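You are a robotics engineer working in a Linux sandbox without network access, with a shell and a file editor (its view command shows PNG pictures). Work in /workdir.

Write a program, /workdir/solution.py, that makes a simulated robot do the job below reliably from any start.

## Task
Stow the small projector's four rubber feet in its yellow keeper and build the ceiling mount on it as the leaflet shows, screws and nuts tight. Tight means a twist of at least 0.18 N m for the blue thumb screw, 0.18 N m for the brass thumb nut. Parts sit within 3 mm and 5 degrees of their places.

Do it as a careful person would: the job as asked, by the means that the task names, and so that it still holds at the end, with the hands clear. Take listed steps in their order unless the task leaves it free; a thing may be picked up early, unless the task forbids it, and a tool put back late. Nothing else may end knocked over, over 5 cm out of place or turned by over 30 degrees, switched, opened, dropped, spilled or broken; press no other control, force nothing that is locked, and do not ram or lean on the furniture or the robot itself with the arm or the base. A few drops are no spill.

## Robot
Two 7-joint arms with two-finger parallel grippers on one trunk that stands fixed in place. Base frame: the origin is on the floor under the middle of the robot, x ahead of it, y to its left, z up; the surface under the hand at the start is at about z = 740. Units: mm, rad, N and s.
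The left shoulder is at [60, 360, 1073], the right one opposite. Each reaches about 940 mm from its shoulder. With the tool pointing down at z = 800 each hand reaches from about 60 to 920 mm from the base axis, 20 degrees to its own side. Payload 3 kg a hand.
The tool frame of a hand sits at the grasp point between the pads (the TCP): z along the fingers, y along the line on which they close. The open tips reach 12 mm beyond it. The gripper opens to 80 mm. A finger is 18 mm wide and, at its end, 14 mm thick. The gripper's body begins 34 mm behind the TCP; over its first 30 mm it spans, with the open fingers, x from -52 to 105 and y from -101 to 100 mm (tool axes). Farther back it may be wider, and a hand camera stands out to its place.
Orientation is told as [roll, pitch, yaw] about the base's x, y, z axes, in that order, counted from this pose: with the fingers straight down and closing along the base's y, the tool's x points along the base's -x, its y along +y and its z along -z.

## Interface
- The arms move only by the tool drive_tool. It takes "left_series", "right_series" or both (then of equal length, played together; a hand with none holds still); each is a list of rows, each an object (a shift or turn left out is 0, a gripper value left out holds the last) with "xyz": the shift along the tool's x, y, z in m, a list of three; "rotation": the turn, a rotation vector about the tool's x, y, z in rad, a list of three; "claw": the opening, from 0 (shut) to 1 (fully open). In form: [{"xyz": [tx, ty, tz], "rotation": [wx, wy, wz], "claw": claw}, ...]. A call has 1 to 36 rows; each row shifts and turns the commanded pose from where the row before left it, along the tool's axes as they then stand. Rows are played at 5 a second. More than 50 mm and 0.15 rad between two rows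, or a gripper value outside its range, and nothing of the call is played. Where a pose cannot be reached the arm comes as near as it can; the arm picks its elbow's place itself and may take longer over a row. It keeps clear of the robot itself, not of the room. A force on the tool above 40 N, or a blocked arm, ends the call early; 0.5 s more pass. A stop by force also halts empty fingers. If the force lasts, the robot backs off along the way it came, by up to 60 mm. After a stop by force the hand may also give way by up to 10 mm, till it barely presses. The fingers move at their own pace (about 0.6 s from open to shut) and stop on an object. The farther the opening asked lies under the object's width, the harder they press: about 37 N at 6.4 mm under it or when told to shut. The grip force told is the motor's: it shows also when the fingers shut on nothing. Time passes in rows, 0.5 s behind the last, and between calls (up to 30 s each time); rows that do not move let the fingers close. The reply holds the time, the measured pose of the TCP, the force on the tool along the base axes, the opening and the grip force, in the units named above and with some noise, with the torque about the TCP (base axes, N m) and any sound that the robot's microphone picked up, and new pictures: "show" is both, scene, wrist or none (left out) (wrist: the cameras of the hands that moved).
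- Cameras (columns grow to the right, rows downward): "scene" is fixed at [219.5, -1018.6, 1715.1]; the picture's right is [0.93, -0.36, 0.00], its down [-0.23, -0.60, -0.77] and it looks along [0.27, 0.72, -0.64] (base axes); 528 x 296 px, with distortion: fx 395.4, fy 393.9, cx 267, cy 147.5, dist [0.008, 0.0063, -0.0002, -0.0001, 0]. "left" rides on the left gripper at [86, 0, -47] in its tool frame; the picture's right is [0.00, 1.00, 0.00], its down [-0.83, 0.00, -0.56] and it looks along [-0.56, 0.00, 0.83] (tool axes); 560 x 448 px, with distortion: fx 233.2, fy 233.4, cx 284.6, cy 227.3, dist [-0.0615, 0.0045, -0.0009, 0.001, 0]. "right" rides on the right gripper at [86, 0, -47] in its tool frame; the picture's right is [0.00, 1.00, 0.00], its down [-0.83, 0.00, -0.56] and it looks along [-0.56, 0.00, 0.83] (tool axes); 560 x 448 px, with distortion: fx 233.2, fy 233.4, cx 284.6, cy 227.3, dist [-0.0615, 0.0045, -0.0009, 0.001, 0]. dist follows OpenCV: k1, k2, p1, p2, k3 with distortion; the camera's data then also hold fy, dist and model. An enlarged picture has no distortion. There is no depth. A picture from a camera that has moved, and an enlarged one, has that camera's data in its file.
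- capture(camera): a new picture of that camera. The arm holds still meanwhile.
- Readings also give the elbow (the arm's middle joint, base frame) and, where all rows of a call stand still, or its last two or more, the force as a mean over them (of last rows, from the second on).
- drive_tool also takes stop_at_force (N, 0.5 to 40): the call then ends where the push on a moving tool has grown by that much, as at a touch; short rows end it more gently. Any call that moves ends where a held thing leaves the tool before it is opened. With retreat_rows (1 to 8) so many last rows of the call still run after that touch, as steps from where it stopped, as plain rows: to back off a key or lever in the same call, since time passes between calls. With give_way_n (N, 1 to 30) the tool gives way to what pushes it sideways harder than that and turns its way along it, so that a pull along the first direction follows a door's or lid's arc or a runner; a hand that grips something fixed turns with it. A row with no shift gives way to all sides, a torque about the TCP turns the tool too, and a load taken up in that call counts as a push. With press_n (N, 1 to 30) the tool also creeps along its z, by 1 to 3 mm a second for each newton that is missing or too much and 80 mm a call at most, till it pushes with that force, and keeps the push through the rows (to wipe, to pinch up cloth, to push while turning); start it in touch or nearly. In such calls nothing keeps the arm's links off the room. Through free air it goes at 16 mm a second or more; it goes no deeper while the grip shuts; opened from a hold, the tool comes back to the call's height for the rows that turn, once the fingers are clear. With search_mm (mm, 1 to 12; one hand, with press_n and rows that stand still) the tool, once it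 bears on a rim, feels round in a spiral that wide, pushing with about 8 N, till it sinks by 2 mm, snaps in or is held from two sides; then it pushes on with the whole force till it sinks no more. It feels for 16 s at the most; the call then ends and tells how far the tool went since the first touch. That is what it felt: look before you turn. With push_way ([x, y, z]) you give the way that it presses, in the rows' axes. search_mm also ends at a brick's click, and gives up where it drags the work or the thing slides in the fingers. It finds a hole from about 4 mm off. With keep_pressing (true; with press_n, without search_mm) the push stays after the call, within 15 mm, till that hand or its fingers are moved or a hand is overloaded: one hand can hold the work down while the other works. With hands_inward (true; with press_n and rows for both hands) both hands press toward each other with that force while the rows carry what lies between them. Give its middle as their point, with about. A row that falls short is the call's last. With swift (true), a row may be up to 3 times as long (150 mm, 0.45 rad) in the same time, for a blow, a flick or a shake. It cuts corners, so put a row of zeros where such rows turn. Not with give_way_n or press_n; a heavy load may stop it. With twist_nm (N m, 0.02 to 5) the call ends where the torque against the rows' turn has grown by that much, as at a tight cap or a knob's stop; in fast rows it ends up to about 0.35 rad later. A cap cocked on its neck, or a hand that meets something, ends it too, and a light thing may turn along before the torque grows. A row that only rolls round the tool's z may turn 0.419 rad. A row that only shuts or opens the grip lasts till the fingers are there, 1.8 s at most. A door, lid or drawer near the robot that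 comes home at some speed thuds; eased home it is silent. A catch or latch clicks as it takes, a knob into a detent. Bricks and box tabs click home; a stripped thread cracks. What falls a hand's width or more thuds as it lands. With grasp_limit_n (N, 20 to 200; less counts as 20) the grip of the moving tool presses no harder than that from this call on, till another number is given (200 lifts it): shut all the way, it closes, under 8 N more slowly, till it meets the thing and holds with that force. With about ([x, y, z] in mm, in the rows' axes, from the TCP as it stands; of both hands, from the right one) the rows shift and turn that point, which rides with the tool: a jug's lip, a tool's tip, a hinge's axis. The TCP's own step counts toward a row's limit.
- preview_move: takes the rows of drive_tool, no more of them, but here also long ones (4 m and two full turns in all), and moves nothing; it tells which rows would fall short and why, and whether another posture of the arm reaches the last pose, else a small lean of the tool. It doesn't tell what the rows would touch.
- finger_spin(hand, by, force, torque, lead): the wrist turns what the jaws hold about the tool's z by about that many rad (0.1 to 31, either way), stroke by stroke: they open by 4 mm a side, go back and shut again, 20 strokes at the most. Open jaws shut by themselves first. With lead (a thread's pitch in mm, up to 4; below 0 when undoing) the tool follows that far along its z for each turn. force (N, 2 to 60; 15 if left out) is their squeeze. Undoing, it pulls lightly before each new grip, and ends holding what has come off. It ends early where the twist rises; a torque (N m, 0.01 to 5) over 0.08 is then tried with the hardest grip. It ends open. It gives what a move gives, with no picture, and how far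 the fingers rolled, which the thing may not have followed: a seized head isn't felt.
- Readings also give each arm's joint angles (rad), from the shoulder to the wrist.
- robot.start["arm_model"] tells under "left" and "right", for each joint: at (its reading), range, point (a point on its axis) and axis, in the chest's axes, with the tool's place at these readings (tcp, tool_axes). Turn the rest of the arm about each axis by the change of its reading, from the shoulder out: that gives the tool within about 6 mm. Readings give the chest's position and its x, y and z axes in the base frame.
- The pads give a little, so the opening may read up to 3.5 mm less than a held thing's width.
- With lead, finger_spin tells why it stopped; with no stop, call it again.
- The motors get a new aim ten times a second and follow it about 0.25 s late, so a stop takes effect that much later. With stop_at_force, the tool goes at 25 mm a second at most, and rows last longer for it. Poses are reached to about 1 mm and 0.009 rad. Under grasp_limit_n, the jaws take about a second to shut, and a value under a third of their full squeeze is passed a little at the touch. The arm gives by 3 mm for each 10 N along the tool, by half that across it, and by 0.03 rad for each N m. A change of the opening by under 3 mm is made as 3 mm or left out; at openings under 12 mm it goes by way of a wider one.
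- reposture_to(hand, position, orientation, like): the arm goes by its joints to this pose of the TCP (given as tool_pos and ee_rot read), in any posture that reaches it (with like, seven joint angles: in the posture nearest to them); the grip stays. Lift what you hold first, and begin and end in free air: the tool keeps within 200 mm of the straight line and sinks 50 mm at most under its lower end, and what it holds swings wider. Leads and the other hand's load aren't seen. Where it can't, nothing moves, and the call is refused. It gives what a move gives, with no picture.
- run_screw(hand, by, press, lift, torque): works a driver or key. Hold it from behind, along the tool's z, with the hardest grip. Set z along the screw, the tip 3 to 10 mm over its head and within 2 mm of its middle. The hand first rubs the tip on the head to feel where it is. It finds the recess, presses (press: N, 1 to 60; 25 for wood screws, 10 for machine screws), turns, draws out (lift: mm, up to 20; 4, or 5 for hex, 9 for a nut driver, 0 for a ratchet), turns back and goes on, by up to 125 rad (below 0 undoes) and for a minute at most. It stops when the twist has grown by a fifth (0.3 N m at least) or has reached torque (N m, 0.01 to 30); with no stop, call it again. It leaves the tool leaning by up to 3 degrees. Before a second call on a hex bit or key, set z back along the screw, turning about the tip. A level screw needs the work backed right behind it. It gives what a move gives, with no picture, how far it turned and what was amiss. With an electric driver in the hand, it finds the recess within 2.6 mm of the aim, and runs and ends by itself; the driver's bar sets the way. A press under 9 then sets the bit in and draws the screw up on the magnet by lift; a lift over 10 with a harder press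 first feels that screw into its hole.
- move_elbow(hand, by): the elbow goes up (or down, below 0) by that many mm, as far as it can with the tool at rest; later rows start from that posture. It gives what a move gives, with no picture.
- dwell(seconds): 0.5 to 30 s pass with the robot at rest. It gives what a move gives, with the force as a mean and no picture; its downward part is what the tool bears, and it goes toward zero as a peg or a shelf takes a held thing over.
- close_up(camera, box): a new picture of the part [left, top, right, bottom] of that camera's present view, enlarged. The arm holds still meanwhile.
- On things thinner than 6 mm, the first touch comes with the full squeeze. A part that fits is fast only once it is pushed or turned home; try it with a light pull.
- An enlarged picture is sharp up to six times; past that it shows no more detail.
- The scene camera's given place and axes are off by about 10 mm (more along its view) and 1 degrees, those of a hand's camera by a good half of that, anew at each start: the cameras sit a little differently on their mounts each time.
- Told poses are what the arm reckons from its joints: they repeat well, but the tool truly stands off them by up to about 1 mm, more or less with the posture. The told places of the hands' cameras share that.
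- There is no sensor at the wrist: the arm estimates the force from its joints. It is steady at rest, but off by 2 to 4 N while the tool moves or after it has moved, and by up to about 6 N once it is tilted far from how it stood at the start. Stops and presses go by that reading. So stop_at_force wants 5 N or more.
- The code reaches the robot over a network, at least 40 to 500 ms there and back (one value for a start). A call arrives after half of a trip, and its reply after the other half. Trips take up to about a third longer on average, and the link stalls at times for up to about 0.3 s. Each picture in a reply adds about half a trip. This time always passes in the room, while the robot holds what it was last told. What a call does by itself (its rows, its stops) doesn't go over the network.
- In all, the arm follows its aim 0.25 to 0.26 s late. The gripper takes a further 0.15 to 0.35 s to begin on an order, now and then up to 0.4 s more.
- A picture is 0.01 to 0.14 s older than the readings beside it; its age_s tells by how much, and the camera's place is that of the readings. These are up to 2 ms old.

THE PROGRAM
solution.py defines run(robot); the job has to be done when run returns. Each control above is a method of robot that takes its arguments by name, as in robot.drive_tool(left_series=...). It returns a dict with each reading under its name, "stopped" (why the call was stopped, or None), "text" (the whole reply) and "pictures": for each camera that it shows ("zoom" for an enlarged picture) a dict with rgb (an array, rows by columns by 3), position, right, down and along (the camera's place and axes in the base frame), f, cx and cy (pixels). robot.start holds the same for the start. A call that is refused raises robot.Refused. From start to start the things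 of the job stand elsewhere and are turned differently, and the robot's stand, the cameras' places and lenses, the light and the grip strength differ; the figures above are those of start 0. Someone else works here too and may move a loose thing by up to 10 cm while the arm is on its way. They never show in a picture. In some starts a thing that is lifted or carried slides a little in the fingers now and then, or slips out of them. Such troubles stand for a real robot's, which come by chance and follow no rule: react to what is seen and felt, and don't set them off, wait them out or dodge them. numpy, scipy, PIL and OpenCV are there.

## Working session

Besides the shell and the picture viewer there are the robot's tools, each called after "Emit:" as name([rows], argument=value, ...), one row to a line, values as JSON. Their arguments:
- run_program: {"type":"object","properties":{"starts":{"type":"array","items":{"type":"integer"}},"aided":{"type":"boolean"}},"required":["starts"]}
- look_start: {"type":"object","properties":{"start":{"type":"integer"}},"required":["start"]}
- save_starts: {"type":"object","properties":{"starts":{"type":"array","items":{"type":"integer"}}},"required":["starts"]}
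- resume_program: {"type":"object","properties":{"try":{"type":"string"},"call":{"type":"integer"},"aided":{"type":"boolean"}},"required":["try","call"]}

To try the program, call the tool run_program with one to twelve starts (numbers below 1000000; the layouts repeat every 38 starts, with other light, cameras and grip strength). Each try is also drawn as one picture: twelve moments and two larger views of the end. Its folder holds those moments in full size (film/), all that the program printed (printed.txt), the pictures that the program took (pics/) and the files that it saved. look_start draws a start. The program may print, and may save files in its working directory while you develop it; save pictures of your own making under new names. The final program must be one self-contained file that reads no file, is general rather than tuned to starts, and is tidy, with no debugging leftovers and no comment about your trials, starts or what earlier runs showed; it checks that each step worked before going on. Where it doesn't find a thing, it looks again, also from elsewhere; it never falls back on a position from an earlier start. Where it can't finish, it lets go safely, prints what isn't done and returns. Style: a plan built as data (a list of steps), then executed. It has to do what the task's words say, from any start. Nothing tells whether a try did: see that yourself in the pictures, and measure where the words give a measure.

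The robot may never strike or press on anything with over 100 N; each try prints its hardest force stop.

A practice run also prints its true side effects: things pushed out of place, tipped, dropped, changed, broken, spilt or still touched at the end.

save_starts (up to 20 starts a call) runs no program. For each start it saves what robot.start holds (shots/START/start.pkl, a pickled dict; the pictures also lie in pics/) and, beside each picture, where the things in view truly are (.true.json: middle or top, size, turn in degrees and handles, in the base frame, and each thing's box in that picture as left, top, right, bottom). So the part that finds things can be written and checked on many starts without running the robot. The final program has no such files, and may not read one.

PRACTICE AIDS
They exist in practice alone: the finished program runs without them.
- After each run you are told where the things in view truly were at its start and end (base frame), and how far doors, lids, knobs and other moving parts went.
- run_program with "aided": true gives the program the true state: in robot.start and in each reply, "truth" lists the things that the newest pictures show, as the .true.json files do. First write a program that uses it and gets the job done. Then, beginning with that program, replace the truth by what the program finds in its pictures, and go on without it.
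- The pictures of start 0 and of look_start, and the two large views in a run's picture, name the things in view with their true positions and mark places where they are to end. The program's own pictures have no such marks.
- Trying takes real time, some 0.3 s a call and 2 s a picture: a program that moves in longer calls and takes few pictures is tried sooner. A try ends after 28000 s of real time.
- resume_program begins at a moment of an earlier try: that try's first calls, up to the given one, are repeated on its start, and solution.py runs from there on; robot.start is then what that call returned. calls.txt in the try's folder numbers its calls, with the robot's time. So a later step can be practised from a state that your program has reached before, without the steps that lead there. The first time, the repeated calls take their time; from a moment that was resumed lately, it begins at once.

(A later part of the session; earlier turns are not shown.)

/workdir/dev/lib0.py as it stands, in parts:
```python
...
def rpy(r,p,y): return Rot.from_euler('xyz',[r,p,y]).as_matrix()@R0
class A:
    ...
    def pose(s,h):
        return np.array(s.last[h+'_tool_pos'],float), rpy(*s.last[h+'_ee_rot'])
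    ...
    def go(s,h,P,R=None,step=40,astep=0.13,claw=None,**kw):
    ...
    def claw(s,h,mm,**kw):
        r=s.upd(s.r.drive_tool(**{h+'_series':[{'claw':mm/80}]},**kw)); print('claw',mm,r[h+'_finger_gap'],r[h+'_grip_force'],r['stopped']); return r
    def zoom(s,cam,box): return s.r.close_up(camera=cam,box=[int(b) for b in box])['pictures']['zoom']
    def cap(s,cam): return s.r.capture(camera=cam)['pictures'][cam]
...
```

Emit:
run_program(starts=[0])

```text
start 0: the program ran to its end; ended at 9 s after 12 calls; force stops 0; side effects: none; picture: runs/004_start0/film.png
truly, at the start (base frame, mm): small projector middle [672.0, 15.0, 787.0], turned -179.0 degrees; rubber foot middle [772.0, 78.0, 838.0], turned -179.0 degrees; rubber foot middle [773.0, -66.0, 838.0], turned -179.0 degrees; rubber foot middle [572.0, 75.0, 838.0], turned -179.0 degrees; rubber foot middle [573.0, -69.0, 838.0], turned -179.0 degrees; white spacer middle [596.0, -440.0, 749.0], turned -167.0 degrees; white spacer middle [614.0, -403.0, 749.0], turned -74.0 degrees; white spacer middle [580.0, -154.0, 749.0], turned 43.0 degrees; white spacer middle [472.0, 47.0, 749.0], turned 77.0 degrees; mount arm middle [633.0, 389.0, 752.0], turned 80.0 degrees; mount arm middle [621.0, 211.0, 758.0], turned -83.0 degrees; mount disc middle [770.0, -322.0, 764.0], turned 5.0 degrees; drop post middle [795.0, 316.0, 784.0], turned -68.0 degrees; red locking pin middle [551.0, -337.0, 764.0], turned -90.0 degrees; blue thumb screw middle [478.0, -122.0, 753.0], turned -24.0 degrees; blue thumb screw middle [457.0, -68.0, 753.0], turned 94.0 degrees
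truly, at the end (base frame, mm): small projector middle [672.0, 15.0, 787.0], turned -179.0 degrees; rubber foot middle [772.0, 78.0, 838.0], turned -179.0 degrees; rubber foot middle [773.0, -66.0, 838.0], turned -179.0 degrees; rubber foot middle [572.0, 75.0, 838.0], turned -179.0 degrees; rubber foot middle [573.0, -69.0, 838.0], turned -179.0 degrees; white spacer middle [596.0, -440.0, 749.0], turned -167.0 degrees; white spacer middle [614.0, -403.0, 749.0], turned -74.0 degrees; white spacer middle [580.0, -154.0, 749.0], turned 43.0 degrees; white spacer middle [472.0, 47.0, 749.0], turned 77.0 degrees; mount arm middle [633.0, 389.0, 752.0], turned 80.0 degrees; mount arm middle [621.0, 211.0, 758.0], turned -83.0 degrees; mount disc middle [770.0, -322.0, 764.0], turned 5.0 degrees; drop post middle [795.0, 316.0, 784.0], turned -68.0 degrees; red locking pin middle [551.0, -337.0, 764.0], turned -90.0 degrees; blue thumb screw middle [478.0, -122.0, 753.0], turned -24.0 degrees; blue thumb screw middle [457.0, -68.0, 753.0], turned 94.0 degrees
go right [ 720   20 1080] -> [ 719.6   19.3 1080.1] [0.0, -0.449, -0.002] err [-0.4 -0.7  0.1] 0.002 F [0.6, 2.1, -1.0] gap 79.9 q [0.456, 0.48, 0.127, 1.501, -0.405, 0.815, 0.789] t 3.0
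t: 3.0
left_tool_pos: [614.8, 298.1, 1097.1]
left_ee_rot: [0.0, 0.0, 0.0]
left_ft_force: [0.7, 0.1, -1.3]
left_ft_torque: [-0.13, 0.02, 0.09]
left_finger_gap: 79.9
left_grip_force: 0.1
left_joint angles: [0.037, 0.012, 0.075, 1.984, -0.002, 1.145, 0.112]
left_elbow: [145.9, 350.8, 1388.1]
right_tool_pos: [719.6, 19.3, 1080.1]
right_ee_rot: [0.0, -0.449, -0.002]
right_ft_force: [0.6, 2.1, -1.0]
right_ft_torque: [-0.05, -0.04, 0.06]
right_finger_gap: 79.9
right_grip_force: 0.0
right_joint angles: [0.456, 0.48, 0.127, 1.501, -0.405, 0.815, 0.789]
right_elbow: [251.0, -254.2, 1316.2]
right joints allow a turn about the tool's z of: [1.396, -4.712]
chest position: [0.1, 0.1, 1073.0]
chest axes: [[1.0, 0.0, 0.0], [0.0, 1.0, 0.0], [0.0, 0.0, 1.0]]
dict_keys(['stopped', 'text', 't', 'left_tool_pos', 'left_ee_rot', 'left_ft_force', 'left_ft_torque', 'left_finger_gap', 'left_grip_force', 'left_joint angles', 'left_elbow', 'right_tool_pos', 'right_ee_rot', 'right_ft_force', 'right_ft_torque', 'right_finger_gap', 'right_grip_force', 'right_joint angles', 'right_elbow', "right joints allow a turn about the tool's z of", 'chest position', 'chest axes', 'pictures'])
go right [ 720   20 1080] -> [ 719.6   20.2 1080.2] [0.0, -0.449, -0.002] err [-0.4  0.2  0.2] 0.002 F [0.4, 1.6, -1.1] gap 79.9 q [0.457, 0.482, 0.127, 1.497, -0.405, 0.817, 0.789] t 5.1
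```

```bash
cd /workdir; ls runs/004_start0/pics; cat > dev/mont.py <<'E'
import sys
from PIL import Image, ImageDraw
def mont(files,out,cols=3,scale=1.0,rot=0,label=True):
    ims=[Image.open(f).convert('RGB').rotate(rot,expand=True) for f in files]
    w=max(i.width for i in ims);h=max(i.height for i in ims)
    w=int(w*scale);h=int(h*scale)
    rows=(len(ims)+cols-1)//cols
    W=Image.new('RGB',(w*cols,h*rows))
    for k,(m,f) in enumerate(zip(ims,files)):
        m=m.resize((int(m.width*scale),int(m.height*scale)),Image.LANCZOS)
        if label: ImageDraw.Draw(m).text((3,3),'/'.join(f.split('/')[-3::2]),fill=(0,255,0))
        W.paste(m,((k%cols)*w,(k//cols)*h))
    W.save(out)
if __name__=='__main__':
    out=sys.argv[1];cols=int(sys.argv[2]);sc=float(sys.argv[3]);rot=int(sys.argv[4])
    mont(sys.argv[5:],out,cols,sc,rot)
E
python3 dev/mont.py m1.png 3 1 180 $(ls -r runs/004_start0/pics/*zoom.png); python3 dev/mont.py m2.png 1 2 180 runs/004_start0/pics/002_right.png
```

```text
000_left.json
000_left.png
000_right.json
000_right.png
000_scene.json
000_scene.png
002_right.json
002_right.png
005_zoom.json
005_zoom.png
006_zoom.json
006_zoom.png
007_zoom.json
007_zoom.png
008_zoom.json
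008_zoom.png
009_zoom.json
009_zoom.png
010_zoom.json
010_zoom.png
011_zoom.json
011_zoom.png
012_zoom.json
012_zoom.png
013_zoom.json
013_zoom.png
```

View /workdir/m1.png

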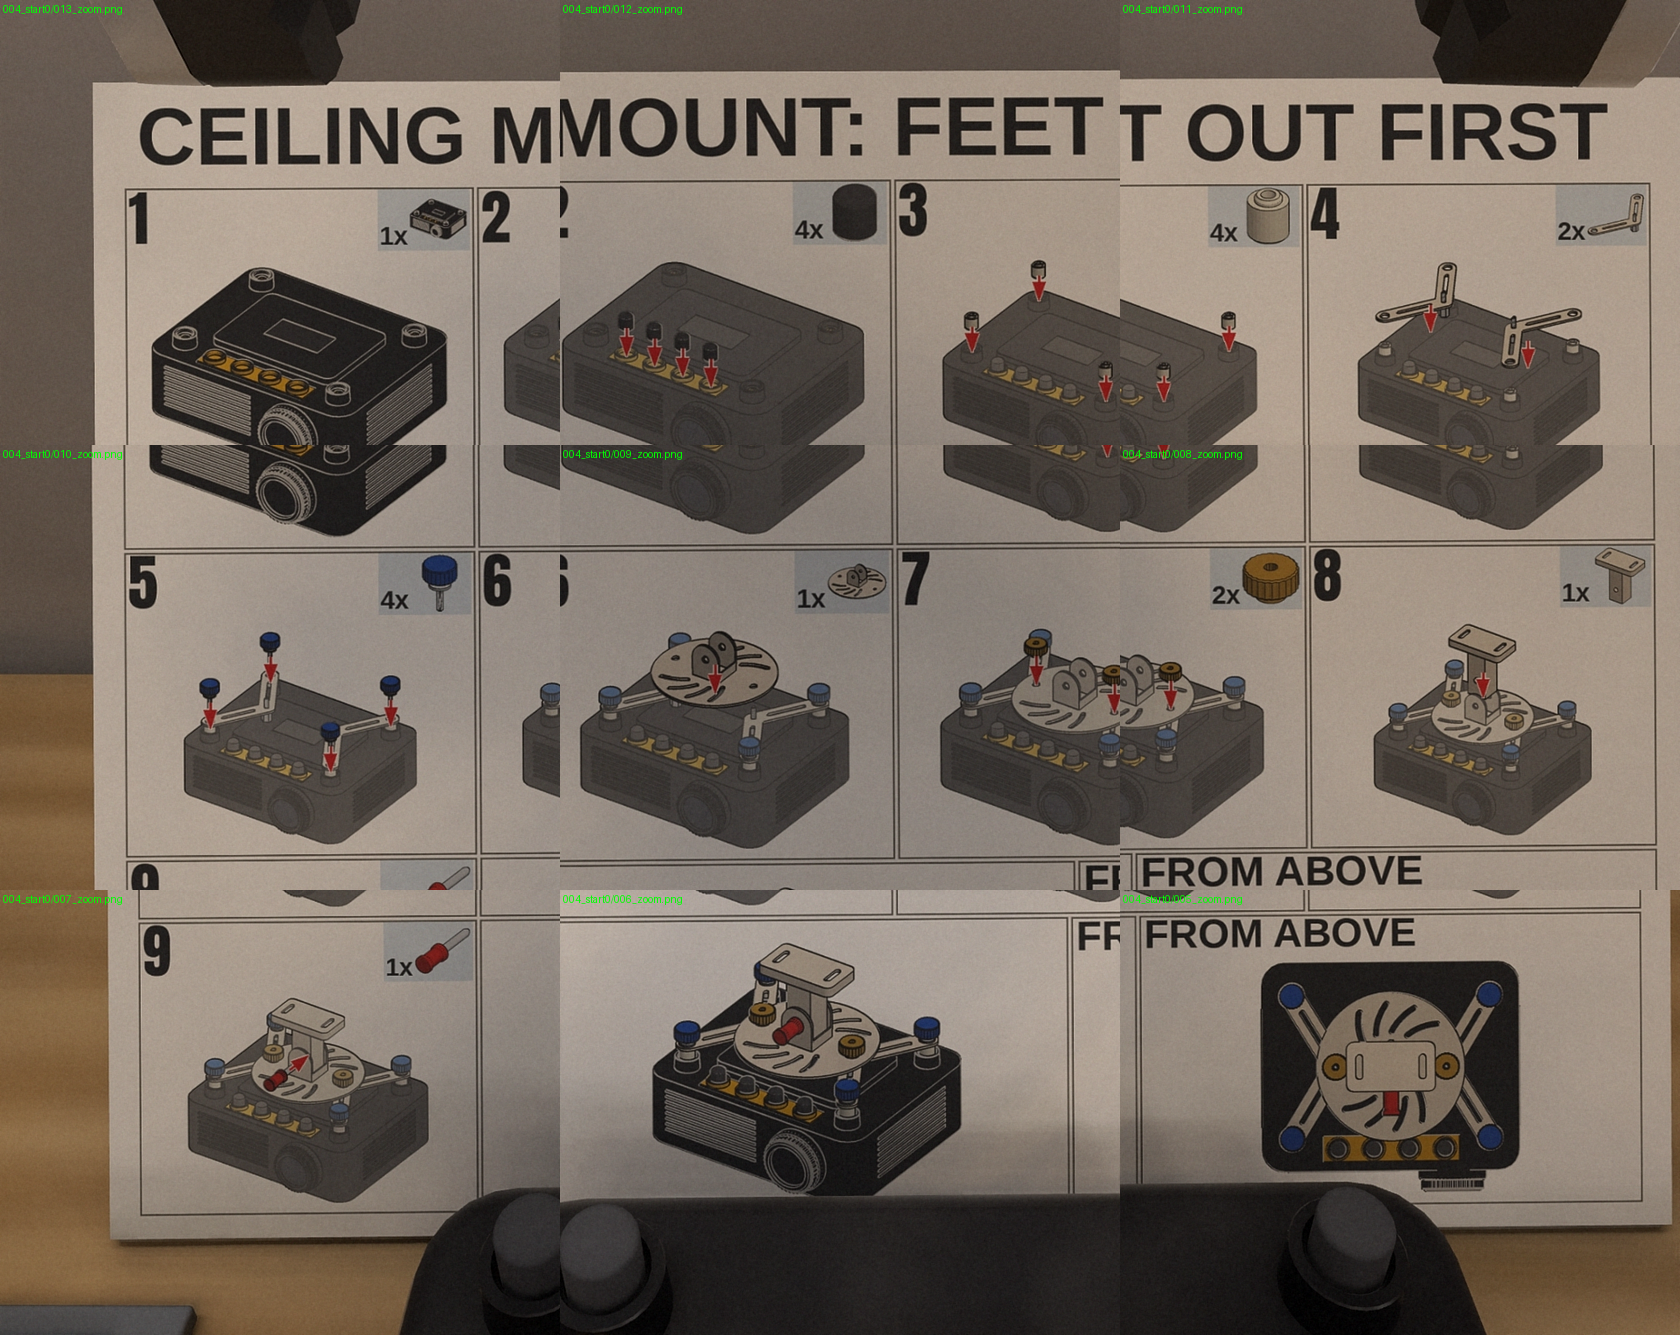

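```bash
cd /workdir; python3 dev/mont.py m1.png 3 1 180 runs/003_start0/pics/00[456]_zoom.png; python3 - <<'E'
import json,collections
for s in range(38):
    T={}
    for c in ['scene','right','left']:
        for t in json.load(open(f'shots/{s}/pics/000_{c}.true.json'))['things']:
            T[(t['name'],tuple(t['centre']))]=t
    cnt=collections.Counter(k[0] for k in T)
    o=[]
    for t in T.values():
        if t['name'] in('rubber foot',): continue
        o.append(f"{t['name'].split()[-1][:4]}({t['centre'][0]:.0f},{t['centre'][1]:.0f},{t['centre'][2]:.0f},y{t['yaw']:.0f}"+(f",t{t['tilt']}" if t['tilt'] else '')+")")
    print(s,' '.join(o))
E
```

```text
0 proj(672,15,787,y-179) spac(596,-440,749,y-167) spac(614,-403,749,y-74) spac(580,-154,749,y43) spac(472,47,749,y77) arm(633,389,752,y80,t19) arm(621,211,758,y-83,t19) disc(770,-322,764,y5) post(795,316,784,y-68) pin(551,-337,764,y-90,t90) scre(478,-122,753,y-24,t90) scre(457,-68,753,y94,t90)
1 proj(627,5,787,y-90) spac(770,-119,749,y-173) spac(558,-157,749,y108) spac(476,-206,749,y-3) spac(561,-405,749,y-168) arm(661,327,762,y103,t12) arm(624,222,764,y-74) disc(904,-364,764,y151) post(861,305,784,y146) pin(601,-337,764,y-90,t90) scre(735,-426,753,y-21,t90) scre(510,-367,753,y147,t90)
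2 proj(668,21,787,y-94) spac(441,-194,749,y-45) spac(591,-364,749,y92) spac(506,104,749,y-54) spac(724,-348,749,y104) arm(550,343,754,y-59,t13) arm(577,237,764,y-79) disc(777,-229,764,y-89) post(896,359,784,y-69) pin(551,-287,764,y-90,t90) scre(493,-139,753,y71,t90) scre(456,-40,753,y-130,t90)
3 proj(603,91,787,y-94) spac(804,-55,749,y74) spac(784,87,749,y-13) spac(497,-326,749,y82) spac(336,-178,749,y-87) arm(643,454,754,y62,t24) arm(606,322,764,y-94) disc(770,-170,764,y-90) post(845,375,784,y178) pin(551,-237,764,y-90,t90) scre(523,-339,753,y52,t90) scre(793,36,753,y84,t90)
4 proj(655,113,787,y-178) spac(479,-303,749,y-162) spac(726,-134,749,y156) spac(536,-173,757,y31) spac(395,5,749,y86) arm(560,390,764,y119) arm(595,327,764,y-61) disc(872,-248,764,y75) post(794,465,784,y26) pin(547,-206,764,y-95,t90) scre(634,-337,753,y-33,t90) scre(474,-13,753,y-54,t90)
5 proj(672,145,787,y2) spac(464,148,749,y35) spac(788,-54,749,y14) spac(522,-24,749,y71) spac(535,-250,749,y-3) arm(653,491,757,y23,t11) arm(608,345,764,y-90) disc(838,-214,764,y-60) post(843,395,792,y-92) pin(601,-187,764,y-90,t90) scre(851,213,753,y-162,t90) scre(857,23,753,y-140,t90)
6 proj(633,39,787,y-89) spac(815,43,749,y131) spac(361,-173,749,y-102) spac(644,-396,749,y130) spac(821,-88,749,y-54) arm(546,333,761,y101,t14) arm(600,248,764,y-88) disc(770,-220,764,y-90) post(886,228,784,y-63) pin(551,-287,764,y-90,t90) scre(802,-39,753,y-27,t90) scre(706,-263,752,y-171,t90)
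7 proj(709,-22,787,y-88) spac(700,-282,757,y-164) spac(882,-124,749,y100) spac(878,-72,749,y-50) spac(537,-86,749,y-147) arm(681,354,754,y52,t23) arm(540,194,756,y-82,t26) disc(818,-292,764,y-90) post(814,325,784,y78) pin(601,-337,764,y-90,t90) scre(719,-196,761,y-12,t90) scre(537,-141,753,y-147,t90)
8 proj(639,80,787,y-90) spac(828,107,749,y-47) spac(380,-158,749,y52) spac(408,-213,749,y175) spac(808,-313,749,y117) arm(522,379,757,y-137,t23) arm(415,56,752,y-173,t19) disc(768,-210,764,y-89) post(775,346,784,y73) pin(551,-237,764,y-90,t90) scre(545,-96,761,y167,t90) scre(456,-271,753,y-151,t90)
9 proj(669,89,787,y-86) spac(737,-323,749,y-165) spac(601,-313,749,y-102) spac(434,-234,749,y134) spac(457,82,749,y-172) arm(444,420,753,y101,t21) arm(547,303,764,y-75) disc(774,-171,764,y-91) post(894,383,784,y33) pin(551,-237,764,y-90,t90) scre(496,-39,753,y-47,t90) scre(540,-149,757,y30,t70)
10 proj(545,29,787,y-2) spac(734,0,749,y48) spac(452,-205,749,y-32) spac(770,79,749,y-130) spac(629,-327,757,y-49) arm(542,384,760,y103,t16) arm(555,266,764,y-101) disc(820,-301,764,y86) post(825,350,784,y18) pin(551,-287,764,y-90,t90) scre(744,-113,753,y-101,t90) scre(514,-227,761,y178,t90)
11 proj(726,89,787,y-16) spac(573,-154,757,y48) spac(843,-274,749,y-17) spac(442,-158,749,y-79) spac(771,-328,749,y87) arm(601,433,753,y-61,t16) arm(649,298,764,y-94) disc(820,-170,764,y-90) post(827,403,760,y-179,t82) pin(601,-237,764,y-90,t90) scre(517,-18,753,y-167,t90) scre(677,-330,753,y64,t90)
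12 proj(781,17,787,y-178) spac(759,-148,749,y-140) spac(569,-216,749,y-18) spac(574,-55,749,y-164) spac(719,-434,749,y125) arm(682,309,753,y-127,t16) arm(672,213,764,y-90) disc(895,-360,764,y44) post(933,213,769,y155,t69) pin(651,-337,764,y-90,t90) scre(565,-391,753,y-34,t90) scre(644,-248,761,y-156,t90)
13 proj(677,127,787,y-88) spac(504,-4,749,y92) spac(454,-221,749,y-31) spac(603,-17,748,y-173,t90) spac(619,-269,749,y90) arm(700,477,753,y-40,t16) arm(519,367,762,y-133,t15) disc(820,-120,764,y-90) post(908,454,784,y-159) pin(601,-187,764,y-90,t90) scre(666,-276,753,y136,t90) scre(882,97,753,y108,t90)
14 proj(689,80,787,y-90) spac(465,-296,749,y127) spac(523,-43,749,y-47) spac(432,-152,749,y155) spac(716,-319,749,y-77) arm(641,400,764,y95) arm(648,328,764,y-85) disc(847,-265,764,y18) post(895,423,784,y-20) pin(585,-225,764,y-88,t90) scre(843,115,753,y178,t90) scre(495,-169,753,y145,t90)
15 proj(635,124,787,y-180) spac(888,121,749,y-90) spac(535,-304,749,y-37) spac(653,-36,749,y-8) spac(498,-52,749,y-176) arm(602,435,752,y-32,t19) arm(701,303,764,y-85) disc(862,-145,764,y12) post(899,264,769,y120,t69) pin(651,-237,764,y-90,t90) scre(806,95,753,y41,t90) scre(730,-271,757,y-66,t71)
16 proj(456,114,787,y178) spac(759,153,749,y-144) spac(395,-42,749,y107) spac(590,-113,757,y-10) spac(720,165,749,y80) arm(583,508,754,y62,t23) arm(611,374,764,y-89) disc(792,-226,764,y178) post(827,252,775,y56,t70) pin(535,-187,764,y-84,t90) scre(575,-284,753,y-105,t90) scre(724,-98,753,y-25,t90)
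17 proj(657,-1,787,y-92) spac(360,-265,749,y20) spac(382,-218,749,y-166) spac(657,-285,757,y88) spac(605,-179,757,y-11) arm(560,391,752,y100,t19) arm(449,54,752,y-163,t19) disc(766,-268,764,y-95) post(858,279,784,y-31) pin(554,-318,764,y-86,t90) scre(815,2,753,y112,t90) scre(557,-408,753,y20,t90)
18 proj(710,-39,787,y4) spac(408,-82,749,y-81) spac(641,-451,749,y-144) spac(724,-437,749,y-165) spac(505,-366,749,y-80) arm(524,255,762,y-83,t11) arm(537,159,756,y-84,t24) disc(874,-363,764,y172) post(871,329,784,y-163) pin(601,-337,764,y-90,t90) scre(516,-3,753,y-122,t90) scre(581,-392,753,y152,t90)
19 proj(658,-10,787,y-89) spac(820,-133,749,y37) spac(514,-117,749,y84) spac(350,-183,749,y0) spac(474,-268,749,y137) arm(522,356,752,y123,t19) arm(556,179,764,y-93) disc(769,-249,764,y-87) post(853,292,760,y-43,t82) pin(551,-337,764,y-90,t90) scre(490,-166,753,y169,t90) scre(468,-72,753,y25,t90)
20 proj(776,-40,787,y180) spac(557,-111,749,y-32) spac(611,-155,749,y-48) spac(707,-487,749,y-33) spac(554,-275,749,y-152) arm(643,259,754,y-71,t13) arm(637,144,764,y-82) disc(860,-325,764,y-85) post(847,280,784,y45) pin(644,-356,764,y-88,t90) scre(555,-397,753,y-139,t90) scre(572,-460,753,y171,t90)
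21 proj(698,83,787,y94) spac(402,-57,749,y-107) spac(463,83,749,y-107) spac(538,-44,749,y-26) spac(427,-251,749,y176) arm(564,379,764,y116) arm(595,314,764,y-64) disc(814,-246,764,y-91) post(795,443,784,y-48) pin(551,-237,764,y-90,t90) scre(523,88,753,y37,t90) scre(475,-306,753,y-56,t90)
22 proj(639,30,787,y-90) spac(612,-184,757,y118) spac(475,13,749,y126) spac(370,-220,749,y35) spac(552,-312,757,y174) arm(817,80,752,y-2,t19) arm(631,376,753,y-171,t16) disc(770,-220,764,y-90) post(856,355,784,y155) pin(562,-276,764,y-91,t90) scre(561,-155,761,y-113,t90) scre(835,-108,753,y-72,t90)
23 proj(497,110,787,y-4) spac(795,-270,749,y-49) spac(601,-99,757,y-154) spac(665,-353,749,y87) spac(716,-303,749,y-77) arm(618,385,764,y80) arm(605,314,764,y-100) disc(775,-153,764,y-90) post(744,146,784,y-167) pin(551,-237,764,y-90,t90) scre(717,39,753,y-35,t90) scre(666,-257,760,y-77,t90)
24 proj(585,167,787,y92) spac(664,-228,749,y-42) spac(742,186,749,y21) spac(682,-16,748,y-98,t90) spac(746,104,749,y-32) arm(576,528,757,y-136,t11) arm(544,363,758,y93,t19) disc(849,-149,764,y146) post(773,322,784,y115) pin(547,-133,764,y-92,t90) scre(796,235,753,y158,t90) scre(803,65,753,y-157,t90)
25 proj(662,17,787,y-6) spac(865,36,749,y-104) spac(491,-245,749,y-73) spac(859,-327,749,y62) spac(461,-298,749,y127) arm(551,397,752,y50,t19) arm(635,220,764,y-83) disc(825,-217,764,y-89) post(937,341,784,y-90) pin(614,-281,764,y-93,t90) scre(699,-381,753,y-109,t90) scre(837,-23,753,y71,t90)
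26 proj(693,97,787,y-92) spac(672,-310,749,y-38) spac(529,-3,749,y-142) spac(825,-125,749,y-82) spac(549,-328,749,y104) arm(666,410,764,y75) arm(647,340,764,y-105) disc(826,-258,764,y3) post(888,381,784,y168) pin(601,-237,764,y-90,t90) scre(532,53,753,y13,t90) scre(613,-292,753,y35,t90)
27 proj(687,69,787,y-2) spac(482,46,749,y80) spac(516,-80,749,y41) spac(525,100,749,y-94) spac(636,-206,757,y179) arm(666,428,752,y-114,t19) arm(545,289,764,y-109) disc(819,-198,764,y-86) post(862,200,784,y-89) pin(603,-234,764,y-90,t90) scre(860,94,753,y-120,t90) scre(624,-113,761,y-14,t90)
28 proj(689,30,787,y-90) spac(518,-249,749,y27) spac(640,-405,749,y117) spac(520,-201,749,y124) spac(759,-370,749,y-43) arm(523,338,761,y-65,t15) arm(621,251,764,y-83) disc(808,-244,764,y-86) post(922,309,784,y160) pin(601,-287,764,y-90,t90) scre(838,-28,753,y-178,t90) scre(529,-75,753,y147,t90)
29 proj(600,138,787,y-95) spac(585,-66,757,y-90) spac(441,-259,749,y-53) spac(543,-264,749,y-48) spac(659,-27,749,y-80) arm(598,483,752,y88,t19) arm(590,341,764,y-92) disc(772,-106,764,y-88) post(804,117,784,y130) pin(551,-187,764,y-90,t90) scre(538,-92,761,y24,t90) scre(461,-116,753,y-64,t90)
30 proj(624,-23,787,y-84) spac(657,-210,757,y176) spac(559,-244,757,y152) spac(398,-408,749,y-8) spac(628,-265,757,y144) arm(578,342,752,y-108,t19) arm(539,202,764,y-76) disc(770,-270,764,y-90) post(739,369,784,y56) pin(564,-345,764,y-87,t90) scre(557,-439,753,y-140,t90) scre(745,-388,753,y141,t90)
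31 proj(687,-22,787,y-87) spac(533,13,749,y-53) spac(807,-247,749,y32) spac(501,-152,749,y-164) spac(730,-424,749,y-172) arm(599,275,764,y71) arm(552,199,762,y-110,t12) disc(925,-359,764,y105) post(759,174,784,y-87,t36) pin(601,-337,764,y-90,t90) scre(664,-441,753,y-50,t90) scre(770,-199,753,y-149,t90)
32 proj(736,123,787,y-90) spac(574,11,749,y37) spac(567,-192,749,y-8) spac(485,-39,749,y104) spac(683,-20,748,y1,t90) arm(679,459,763,y-94,t12) arm(688,336,762,y-95,t12) disc(870,-120,764,y-90) post(910,79,784,y-99) pin(651,-187,764,y-90,t90) scre(666,-297,753,y105,t90) scre(798,-237,753,y84,t90)
33 proj(639,-20,787,y-90) spac(730,-239,749,y148) spac(677,-308,749,y94) spac(689,-391,749,y-35) spac(422,-34,749,y128) arm(468,318,758,y-65,t11) arm(478,185,764,y-102) disc(832,-348,764,y-92) post(832,335,784,y89) pin(551,-337,764,y-90,t90) scre(670,-183,753,y148,t90) scre(476,-92,753,y83,t90)
34 proj(750,-16,787,y6) spac(508,-238,749,y-41) spac(445,-56,749,y174) spac(736,-438,749,y-152) spac(547,-119,749,y52) arm(515,265,762,y-73,t18) arm(620,200,764,y-71) disc(852,-370,764,y100) post(869,309,784,y96) pin(597,-313,764,y-92,t90) scre(815,-189,753,y8,t90) scre(495,-54,753,y-160,t90)
35 proj(677,39,787,y-92) spac(830,-137,749,y-144) spac(544,-385,749,y-75) spac(465,-96,749,y-2) spac(578,-148,757,y155) arm(604,395,752,y58,t19) arm(675,257,764,y-88) disc(902,-296,764,y-31) post(919,361,784,y140) pin(588,-277,764,y-90,t90) scre(736,-211,753,y-10,t90) scre(875,-34,753,y-57,t90)
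36 proj(639,30,787,y-90) spac(479,-108,749,y-120) spac(560,-387,749,y-41) spac(574,-223,757,y-99) spac(805,-143,749,y-94) arm(540,421,757,y-73,t11) arm(555,268,764,y-90) disc(821,-292,764,y-9) post(763,382,784,y27) pin(551,-287,764,y-90,t90) scre(451,-224,753,y-144,t90) scre(458,-308,753,y-97,t90)
37 proj(683,-8,787,y-91) spac(522,-278,749,y7) spac(512,-196,749,y-148) spac(705,-429,749,y-69) spac(654,-441,749,y-88) arm(643,347,753,y162,t16) arm(622,182,764,y-91) disc(820,-270,764,y-90) post(853,99,784,y90) pin(619,-337,764,y-90,t90) scre(833,-103,753,y4,t90) scre(508,-369,752,y-87,t90)
```

View /workdir/m1.png

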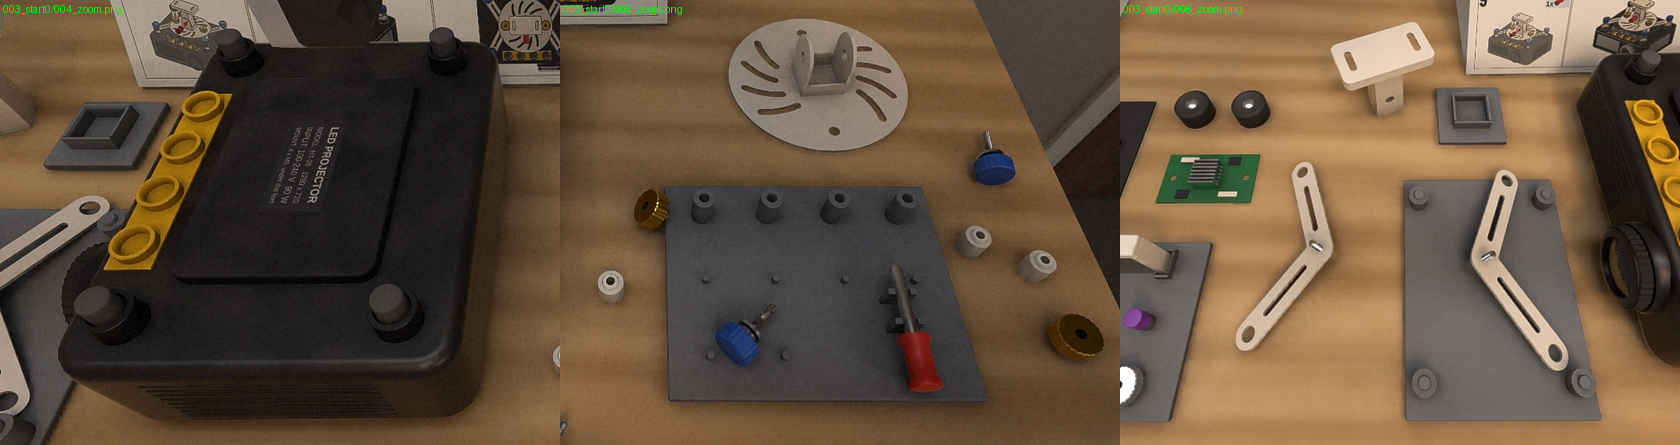

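```bash
cd /workdir; cat >> dev/lib0.py <<'E'
CAMP=np.array([86.,0,-47]); CAMA=np.array([-0.561,0,0.8278])
def view(a,h,P,dist,yaw,elev,rad,quiet=True):
    """elev: angle of the view from straight down"""
    R=rpy(0,0.5956-elev,yaw); P=np.array(P,float)
    T=P-R@(CAMA*dist+CAMP)
    p0,_=a.pose(h)
    if np.linalg.norm(T-p0)>100 or Rot.from_matrix(a.pose(h)[1].T@R).magnitude()>0.5:
        z=max(p0[2],T[2],960)
        a.go(h,[p0[0],p0[1],z]); 
        a.go(h,[T[0],T[1],z],R)
    a.go(h,T,R)
    w=233*rad/dist
    return a.zoom(h,[284.6-w*1.25,227.3-w,284.6+w*1.25,227.3+w])
E
sed -i 's/^        print(.go.,h,np.round/        if np.linalg.norm(p-P)>3: print("go",h,np.round/' dev/lib0.py
cat dev/lib0.py > solution.py; cat >> solution.py <<'E'
def run(robot):
    a=A(robot)
    # the right hand seen by the left camera
    a.go('right',[560,-100,1000],rpy(0,0,0))
    a.go('left',[560,230,1060],rpy(0,-0.975,-np.pi/2))
    a.zoom('left',[100,20,460,308])
    a.zoom('left',[210,160,360,280])
    a.go('right',[560,-100,1000],rpy(0,0,np.pi/2))
    a.zoom('left',[100,20,460,308])
    a.zoom('left',[210,160,360,280])
    a.claw('right',17)
    a.zoom('left',[210,160,360,280])
    a.cap('right')
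    a.go('right',[560,-100,1000],rpy(0,0,np.pi))
    a.zoom('left',[100,20,460,308])
    a.go('right',[560,-100,1000],rpy(0,0,np.pi/2))
    a.go('right',[560,-100,1000],rpy(0,0,0))
    a.claw('right',80)
    a.go('left',[600,330,1100],rpy(0,0,0))
    for P,rad,d in [([672,15,830],130,260),([572,75,834],30,160),([672,85,828],80,170),([580,-154,749],25,160),([478,-122,753],30,160),([551,-337,764],50,160),([770,-322,755],80,170),([560,-470,748],30,160)]:
        view(a,'right',P,d,0,0,rad)
        view(a,'right',P,d,0,0.9,rad)
        view(a,'right',P,d,np.pi/2,0.9,rad)
    a.go('right',[520,-250,1060],rpy(0,0,0))
    for P,rad,d in [([633,389,752],85,180),([795,316,790],60,200)]:
        view(a,'left',P,d,0,0,rad)
        view(a,'left',P,d,0,0.9,rad)
        view(a,'left',P,d,-np.pi/2,0.9,rad)
E
```

```text
(no output)
```

Emit:
run_program(starts=[0])

```text
start 0: the program ran to its end; ended at 220 s after 137 calls; force stops 1, the hardest at 40 N; side effects: none; picture: runs/005_start0/film.png
truly, at the start (base frame, mm): small projector middle [672.0, 15.0, 787.0], turned -179.0 degrees; rubber foot middle [772.0, 78.0, 838.0], turned -179.0 degrees; rubber foot middle [773.0, -66.0, 838.0], turned -179.0 degrees; rubber foot middle [572.0, 75.0, 838.0], turned -179.0 degrees; rubber foot middle [573.0, -69.0, 838.0], turned -179.0 degrees; white spacer middle [596.0, -440.0, 749.0], turned -167.0 degrees; white spacer middle [614.0, -403.0, 749.0], turned -74.0 degrees; white spacer middle [580.0, -154.0, 749.0], turned 43.0 degrees; white spacer middle [472.0, 47.0, 749.0], turned 77.0 degrees; mount arm middle [633.0, 389.0, 752.0], turned 80.0 degrees; mount arm middle [621.0, 211.0, 758.0], turned -83.0 degrees; mount disc middle [770.0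, -322.0, 764.0], turned 5.0 degrees; drop post middle [795.0, 316.0, 784.0], turned -68.0 degrees; red locking pin middle [551.0, -337.0, 764.0], turned -90.0 degrees; blue thumb screw middle [478.0, -122.0, 753.0], turned -24.0 degrees; blue thumb screw middle [457.0, -68.0, 753.0], turned 94.0 degrees
truly, at the end (base frame, mm): small projector middle [672.0, 15.0, 787.0], turned -179.0 degrees; rubber foot middle [772.0, 78.0, 838.0], turned -179.0 degrees; rubber foot middle [773.0, -66.0, 838.0], turned -179.0 degrees; rubber foot middle [572.0, 75.0, 838.0], turned -179.0 degrees; rubber foot middle [573.0, -69.0, 838.0], turned -179.0 degrees; white spacer middle [596.0, -440.0, 749.0], turned -167.0 degrees; white spacer middle [614.0, -403.0, 749.0], turned -74.0 degrees; white spacer middle [580.0, -154.0, 749.0], turned 43.0 degrees; white spacer middle [472.0, 47.0, 749.0], turned 77.0 degrees; mount arm middle [633.0, 389.0, 752.0], turned 80.0 degrees; mount arm middle [621.0, 211.0, 758.0], turned -83.0 degrees; mount disc middle [772.0, -376.0, 764.0], turned 5.0 degrees; drop post middle [795.0, 316.0, 784.0], turned -68.0 degrees; red locking pin middle [551.0, -337.0, 764.0], turned -90.0 degrees; blue thumb screw middle [478.0, -122.0, 753.0], turned -24.0 degrees; blue thumb screw middle [457.0, -68.0, 753.0], turned 94.0 degrees
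claw 17 17.0 0.1 None
claw 80 79.4 0.1 None
go right [ 716.8   15.  1002.8] -> [ 675.7  -15.1 1002.8] [0.0, 0.445, 0.001] err [-41.1 -30.1  -0. ] 0.151 F [1.4, 0.7, -1.2] gap 79.4 q [0.387, 1.089, 0.201, 0.506, 0.038, 1.946, 0.522] t 31.8
go right [ 716.8   15.  1002.8] -> [ 675.8  -15.1 1003. ] [0.0, 0.443, 0.002] err [-41.  -30.1   0.2] 0.153 F [1.4, 0.9, -1.1] gap 79.4 q [0.387, 1.091, 0.201, 0.504, 0.038, 1.946, 0.522] t 32.7
go right [616.8  75.  972.1] -> [618.7  62.  970.9] [0.052, 0.537, 0.133] err [  1.9 -13.   -1.2] 0.128 F [1.5, -0.1, -1.5] gap 79.4 q [0.48, 1.159, 0.271, 0.482, 0.059, 1.965, 0.539] t 48.3
go right [616.8  75.  906.8] -> [615.7  66.4 938.6] [0.023, 0.569, 0.063] err [-1.1 -8.6 31.8] 0.06 F [0.1, -0.6, -2.3] gap 79.4 q [0.49, 1.234, 0.269, 0.431, 0.073, 1.962, 0.599] t 49.4
go right [716.8  85.  960. ] -> [662.4  70.7 960.2] [0.176, 0.272, 0.618] err [-54.4 -14.3   0.2] 0.649 F [1.0, -0.4, -1.0] gap 79.4 q [0.466, 1.173, 0.37, 0.487, -0.155, 1.777, 0.056] t 65.5
go right [716.8  85.  910.8] -> [661.9  70.1 959.3] [0.183, 0.276, 0.612] err [-54.9 -14.9  48.5] 0.641 F [1.4, -0.5, -1.4] gap 79.4 q [0.463, 1.175, 0.374, 0.487, -0.15, 1.778, 0.063] t 66.5
STOP stopped in row 4 (right hand): the force on the tool passed its limit at 40 N (the readings are from after the stop); the commanded pose is now the measured one
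go right [ 624.8 -154.   821.8] -> [ 625.4 -154.4  830.1] [0.011, 0.601, 0.011] err [ 0.6 -0.4  8.3] 0.012 F [1.2, 0.0, -0.2] gap 79.4 q [0.101, 0.845, 0.255, 1.424, -0.003, 1.463, 0.321] t 85.0
go right [ 814.8 -322.   960. ] -> [ 758.8 -331.5  960.7] [0.14, 0.422, 0.377] err [-56.   -9.5   0.7] 0.374 F [0.1, 0.4, -1.5] gap 79.4 q [0.288, 1.201, -0.829, 0.557, 0.684, 1.983, -0.473] t 146.0
go right [ 814.8 -322.   837.8] -> [ 759.7 -330.9  959.5] [0.133, 0.426, 0.365] err [-55.1  -8.9 121.7] 0.363 F [0.5, -0.1, -1.6] gap 79.4 q [0.236, 1.246, -0.806, 0.44, 0.689, 2.021, -0.429] t 147.7
go left [839.8 316.  960. ] -> [777.  351.2 959.6] [-0.166, 0.335, -0.513] err [-62.8  35.2  -0.4] 0.529 F [0.6, 0.2, 0.0] gap 79.9 q [0.042, 1.119, -0.082, 0.543, 0.058, 1.854, -0.489] t 207.2
go left [839.8 316.  902.8] -> [776.9 351.6 959.4] [-0.167, 0.335, -0.515] err [-62.9  35.6  56.6] 0.531 F [-0.5, -1.1, 0.3] gap 79.9 q [0.04, 1.136, -0.086, 0.513, 0.063, 1.868, -0.49] t 208.2
```

```bash
cd /workdir; ls runs/; ls runs/005*/pics | grep png | tr '\n' ' '; python3 dev/mont.py m1.png 3 1 180 $(ls runs/005*/pics/*.png | sed -n '4,10p')
```

```text
003_start0
004_start0
005_start0
000_left.png 000_right.png 000_scene.png 003_zoom.png 005_zoom.png 007_zoom.png 008_zoom.png 011_zoom.png 012_right.png 014_zoom.png 025_zoom.png 030_zoom.png 035_zoom.png 040_zoom.png 045_zoom.png 050_zoom.png 055_zoom.png 060_zoom.png 065_zoom.png 070_zoom.png 075_zoom.png 080_zoom.png 085_zoom.png 090_zoom.png 095_zoom.png 100_zoom.png 105_zoom.png 109_zoom.png 114_zoom.png 119_zoom.png 124_zoom.png 128_zoom.png 133_zoom.png 138_zoom.png 144_zoom.png 148_zoom.png 153_zoom.png 157_zoom.png 162_zoom.png 166_zoom.png 
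```

View /workdir/m1.png

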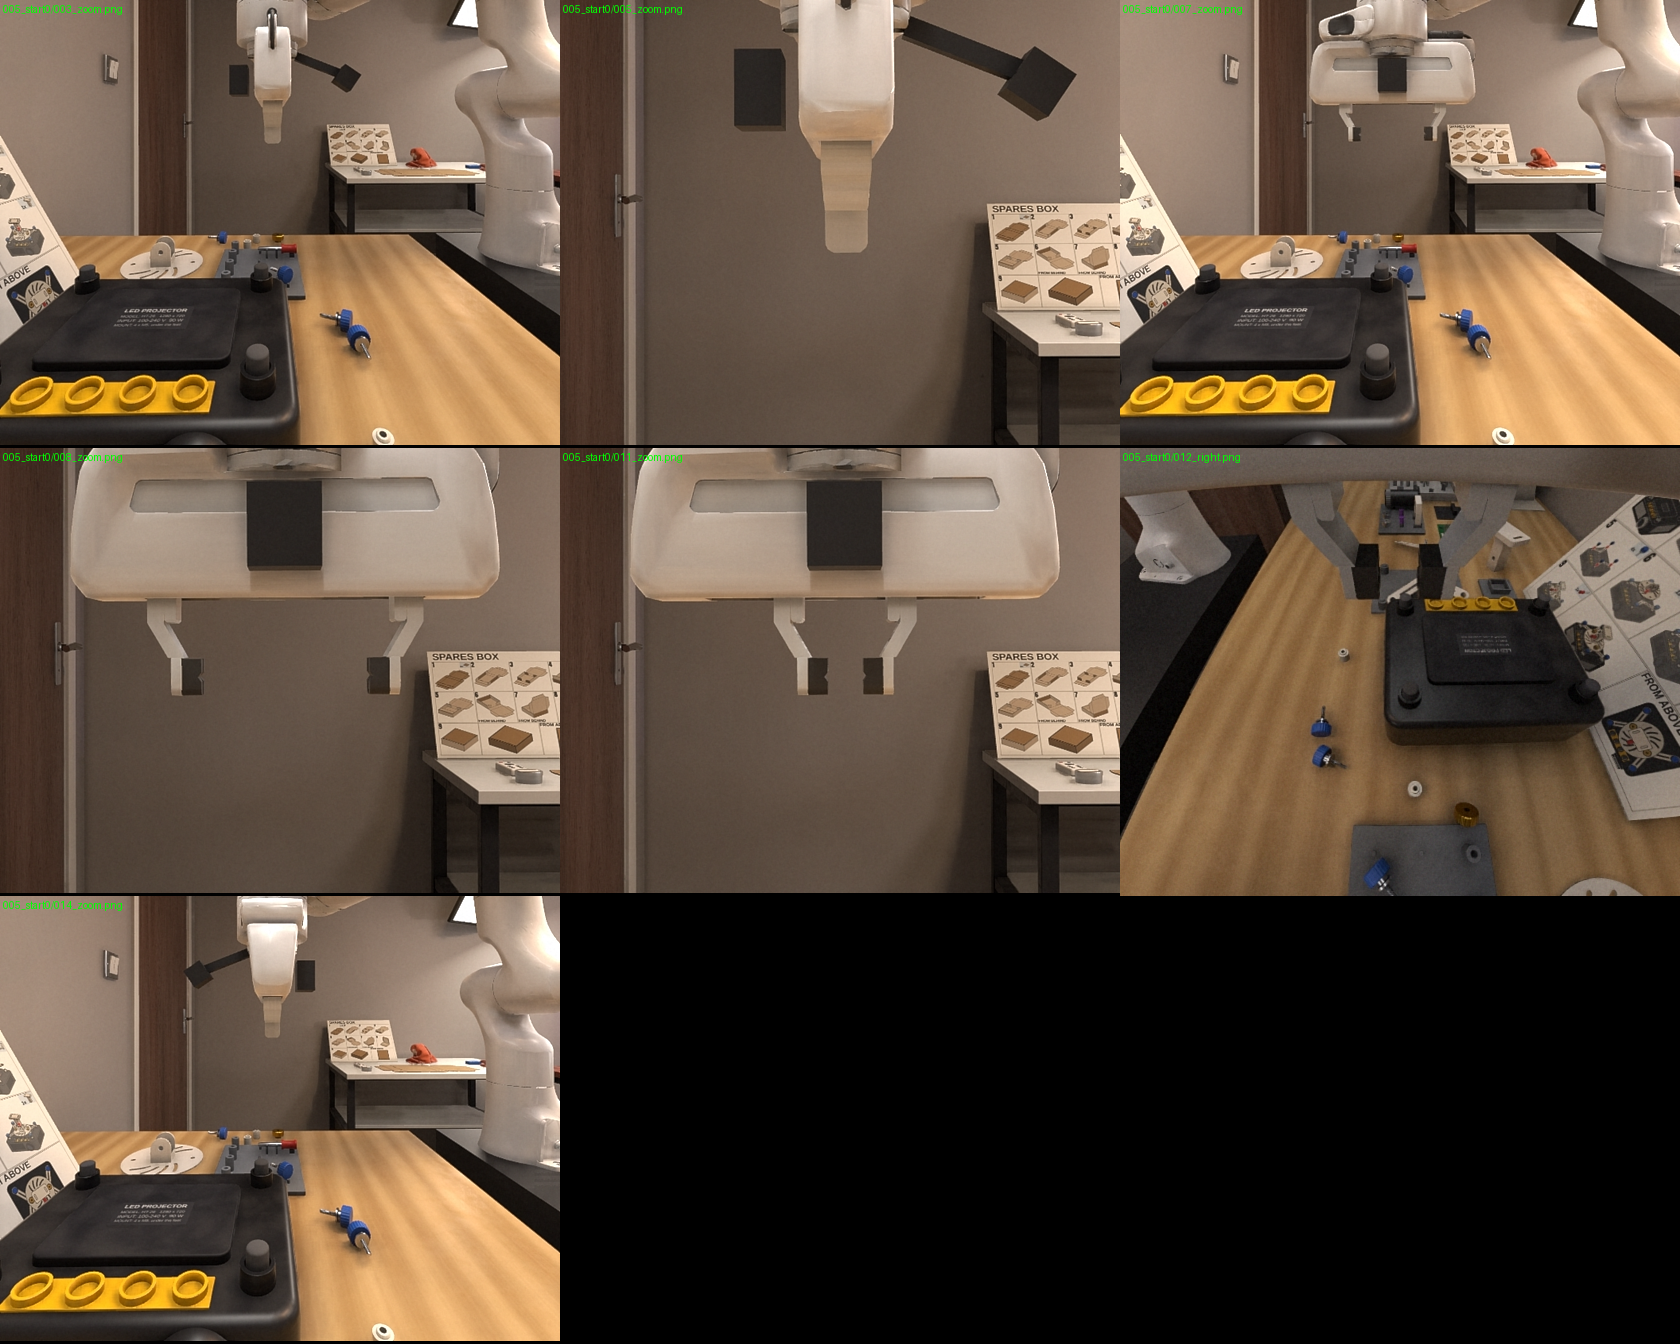

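```bash
cd /workdir; python3 dev/mont.py m1.png 3 1 180 $(ls runs/005*/pics/*.png | sed -n '11,19p');python3 dev/mont.py m2.png 3 1 180 $(ls runs/005*/pics/*.png | sed -n '20,28p');python3 dev/mont.py m3.png 3 1 180 $(ls runs/005*/pics/*.png | sed -n '29,40p')
```

```text
(no output)
```

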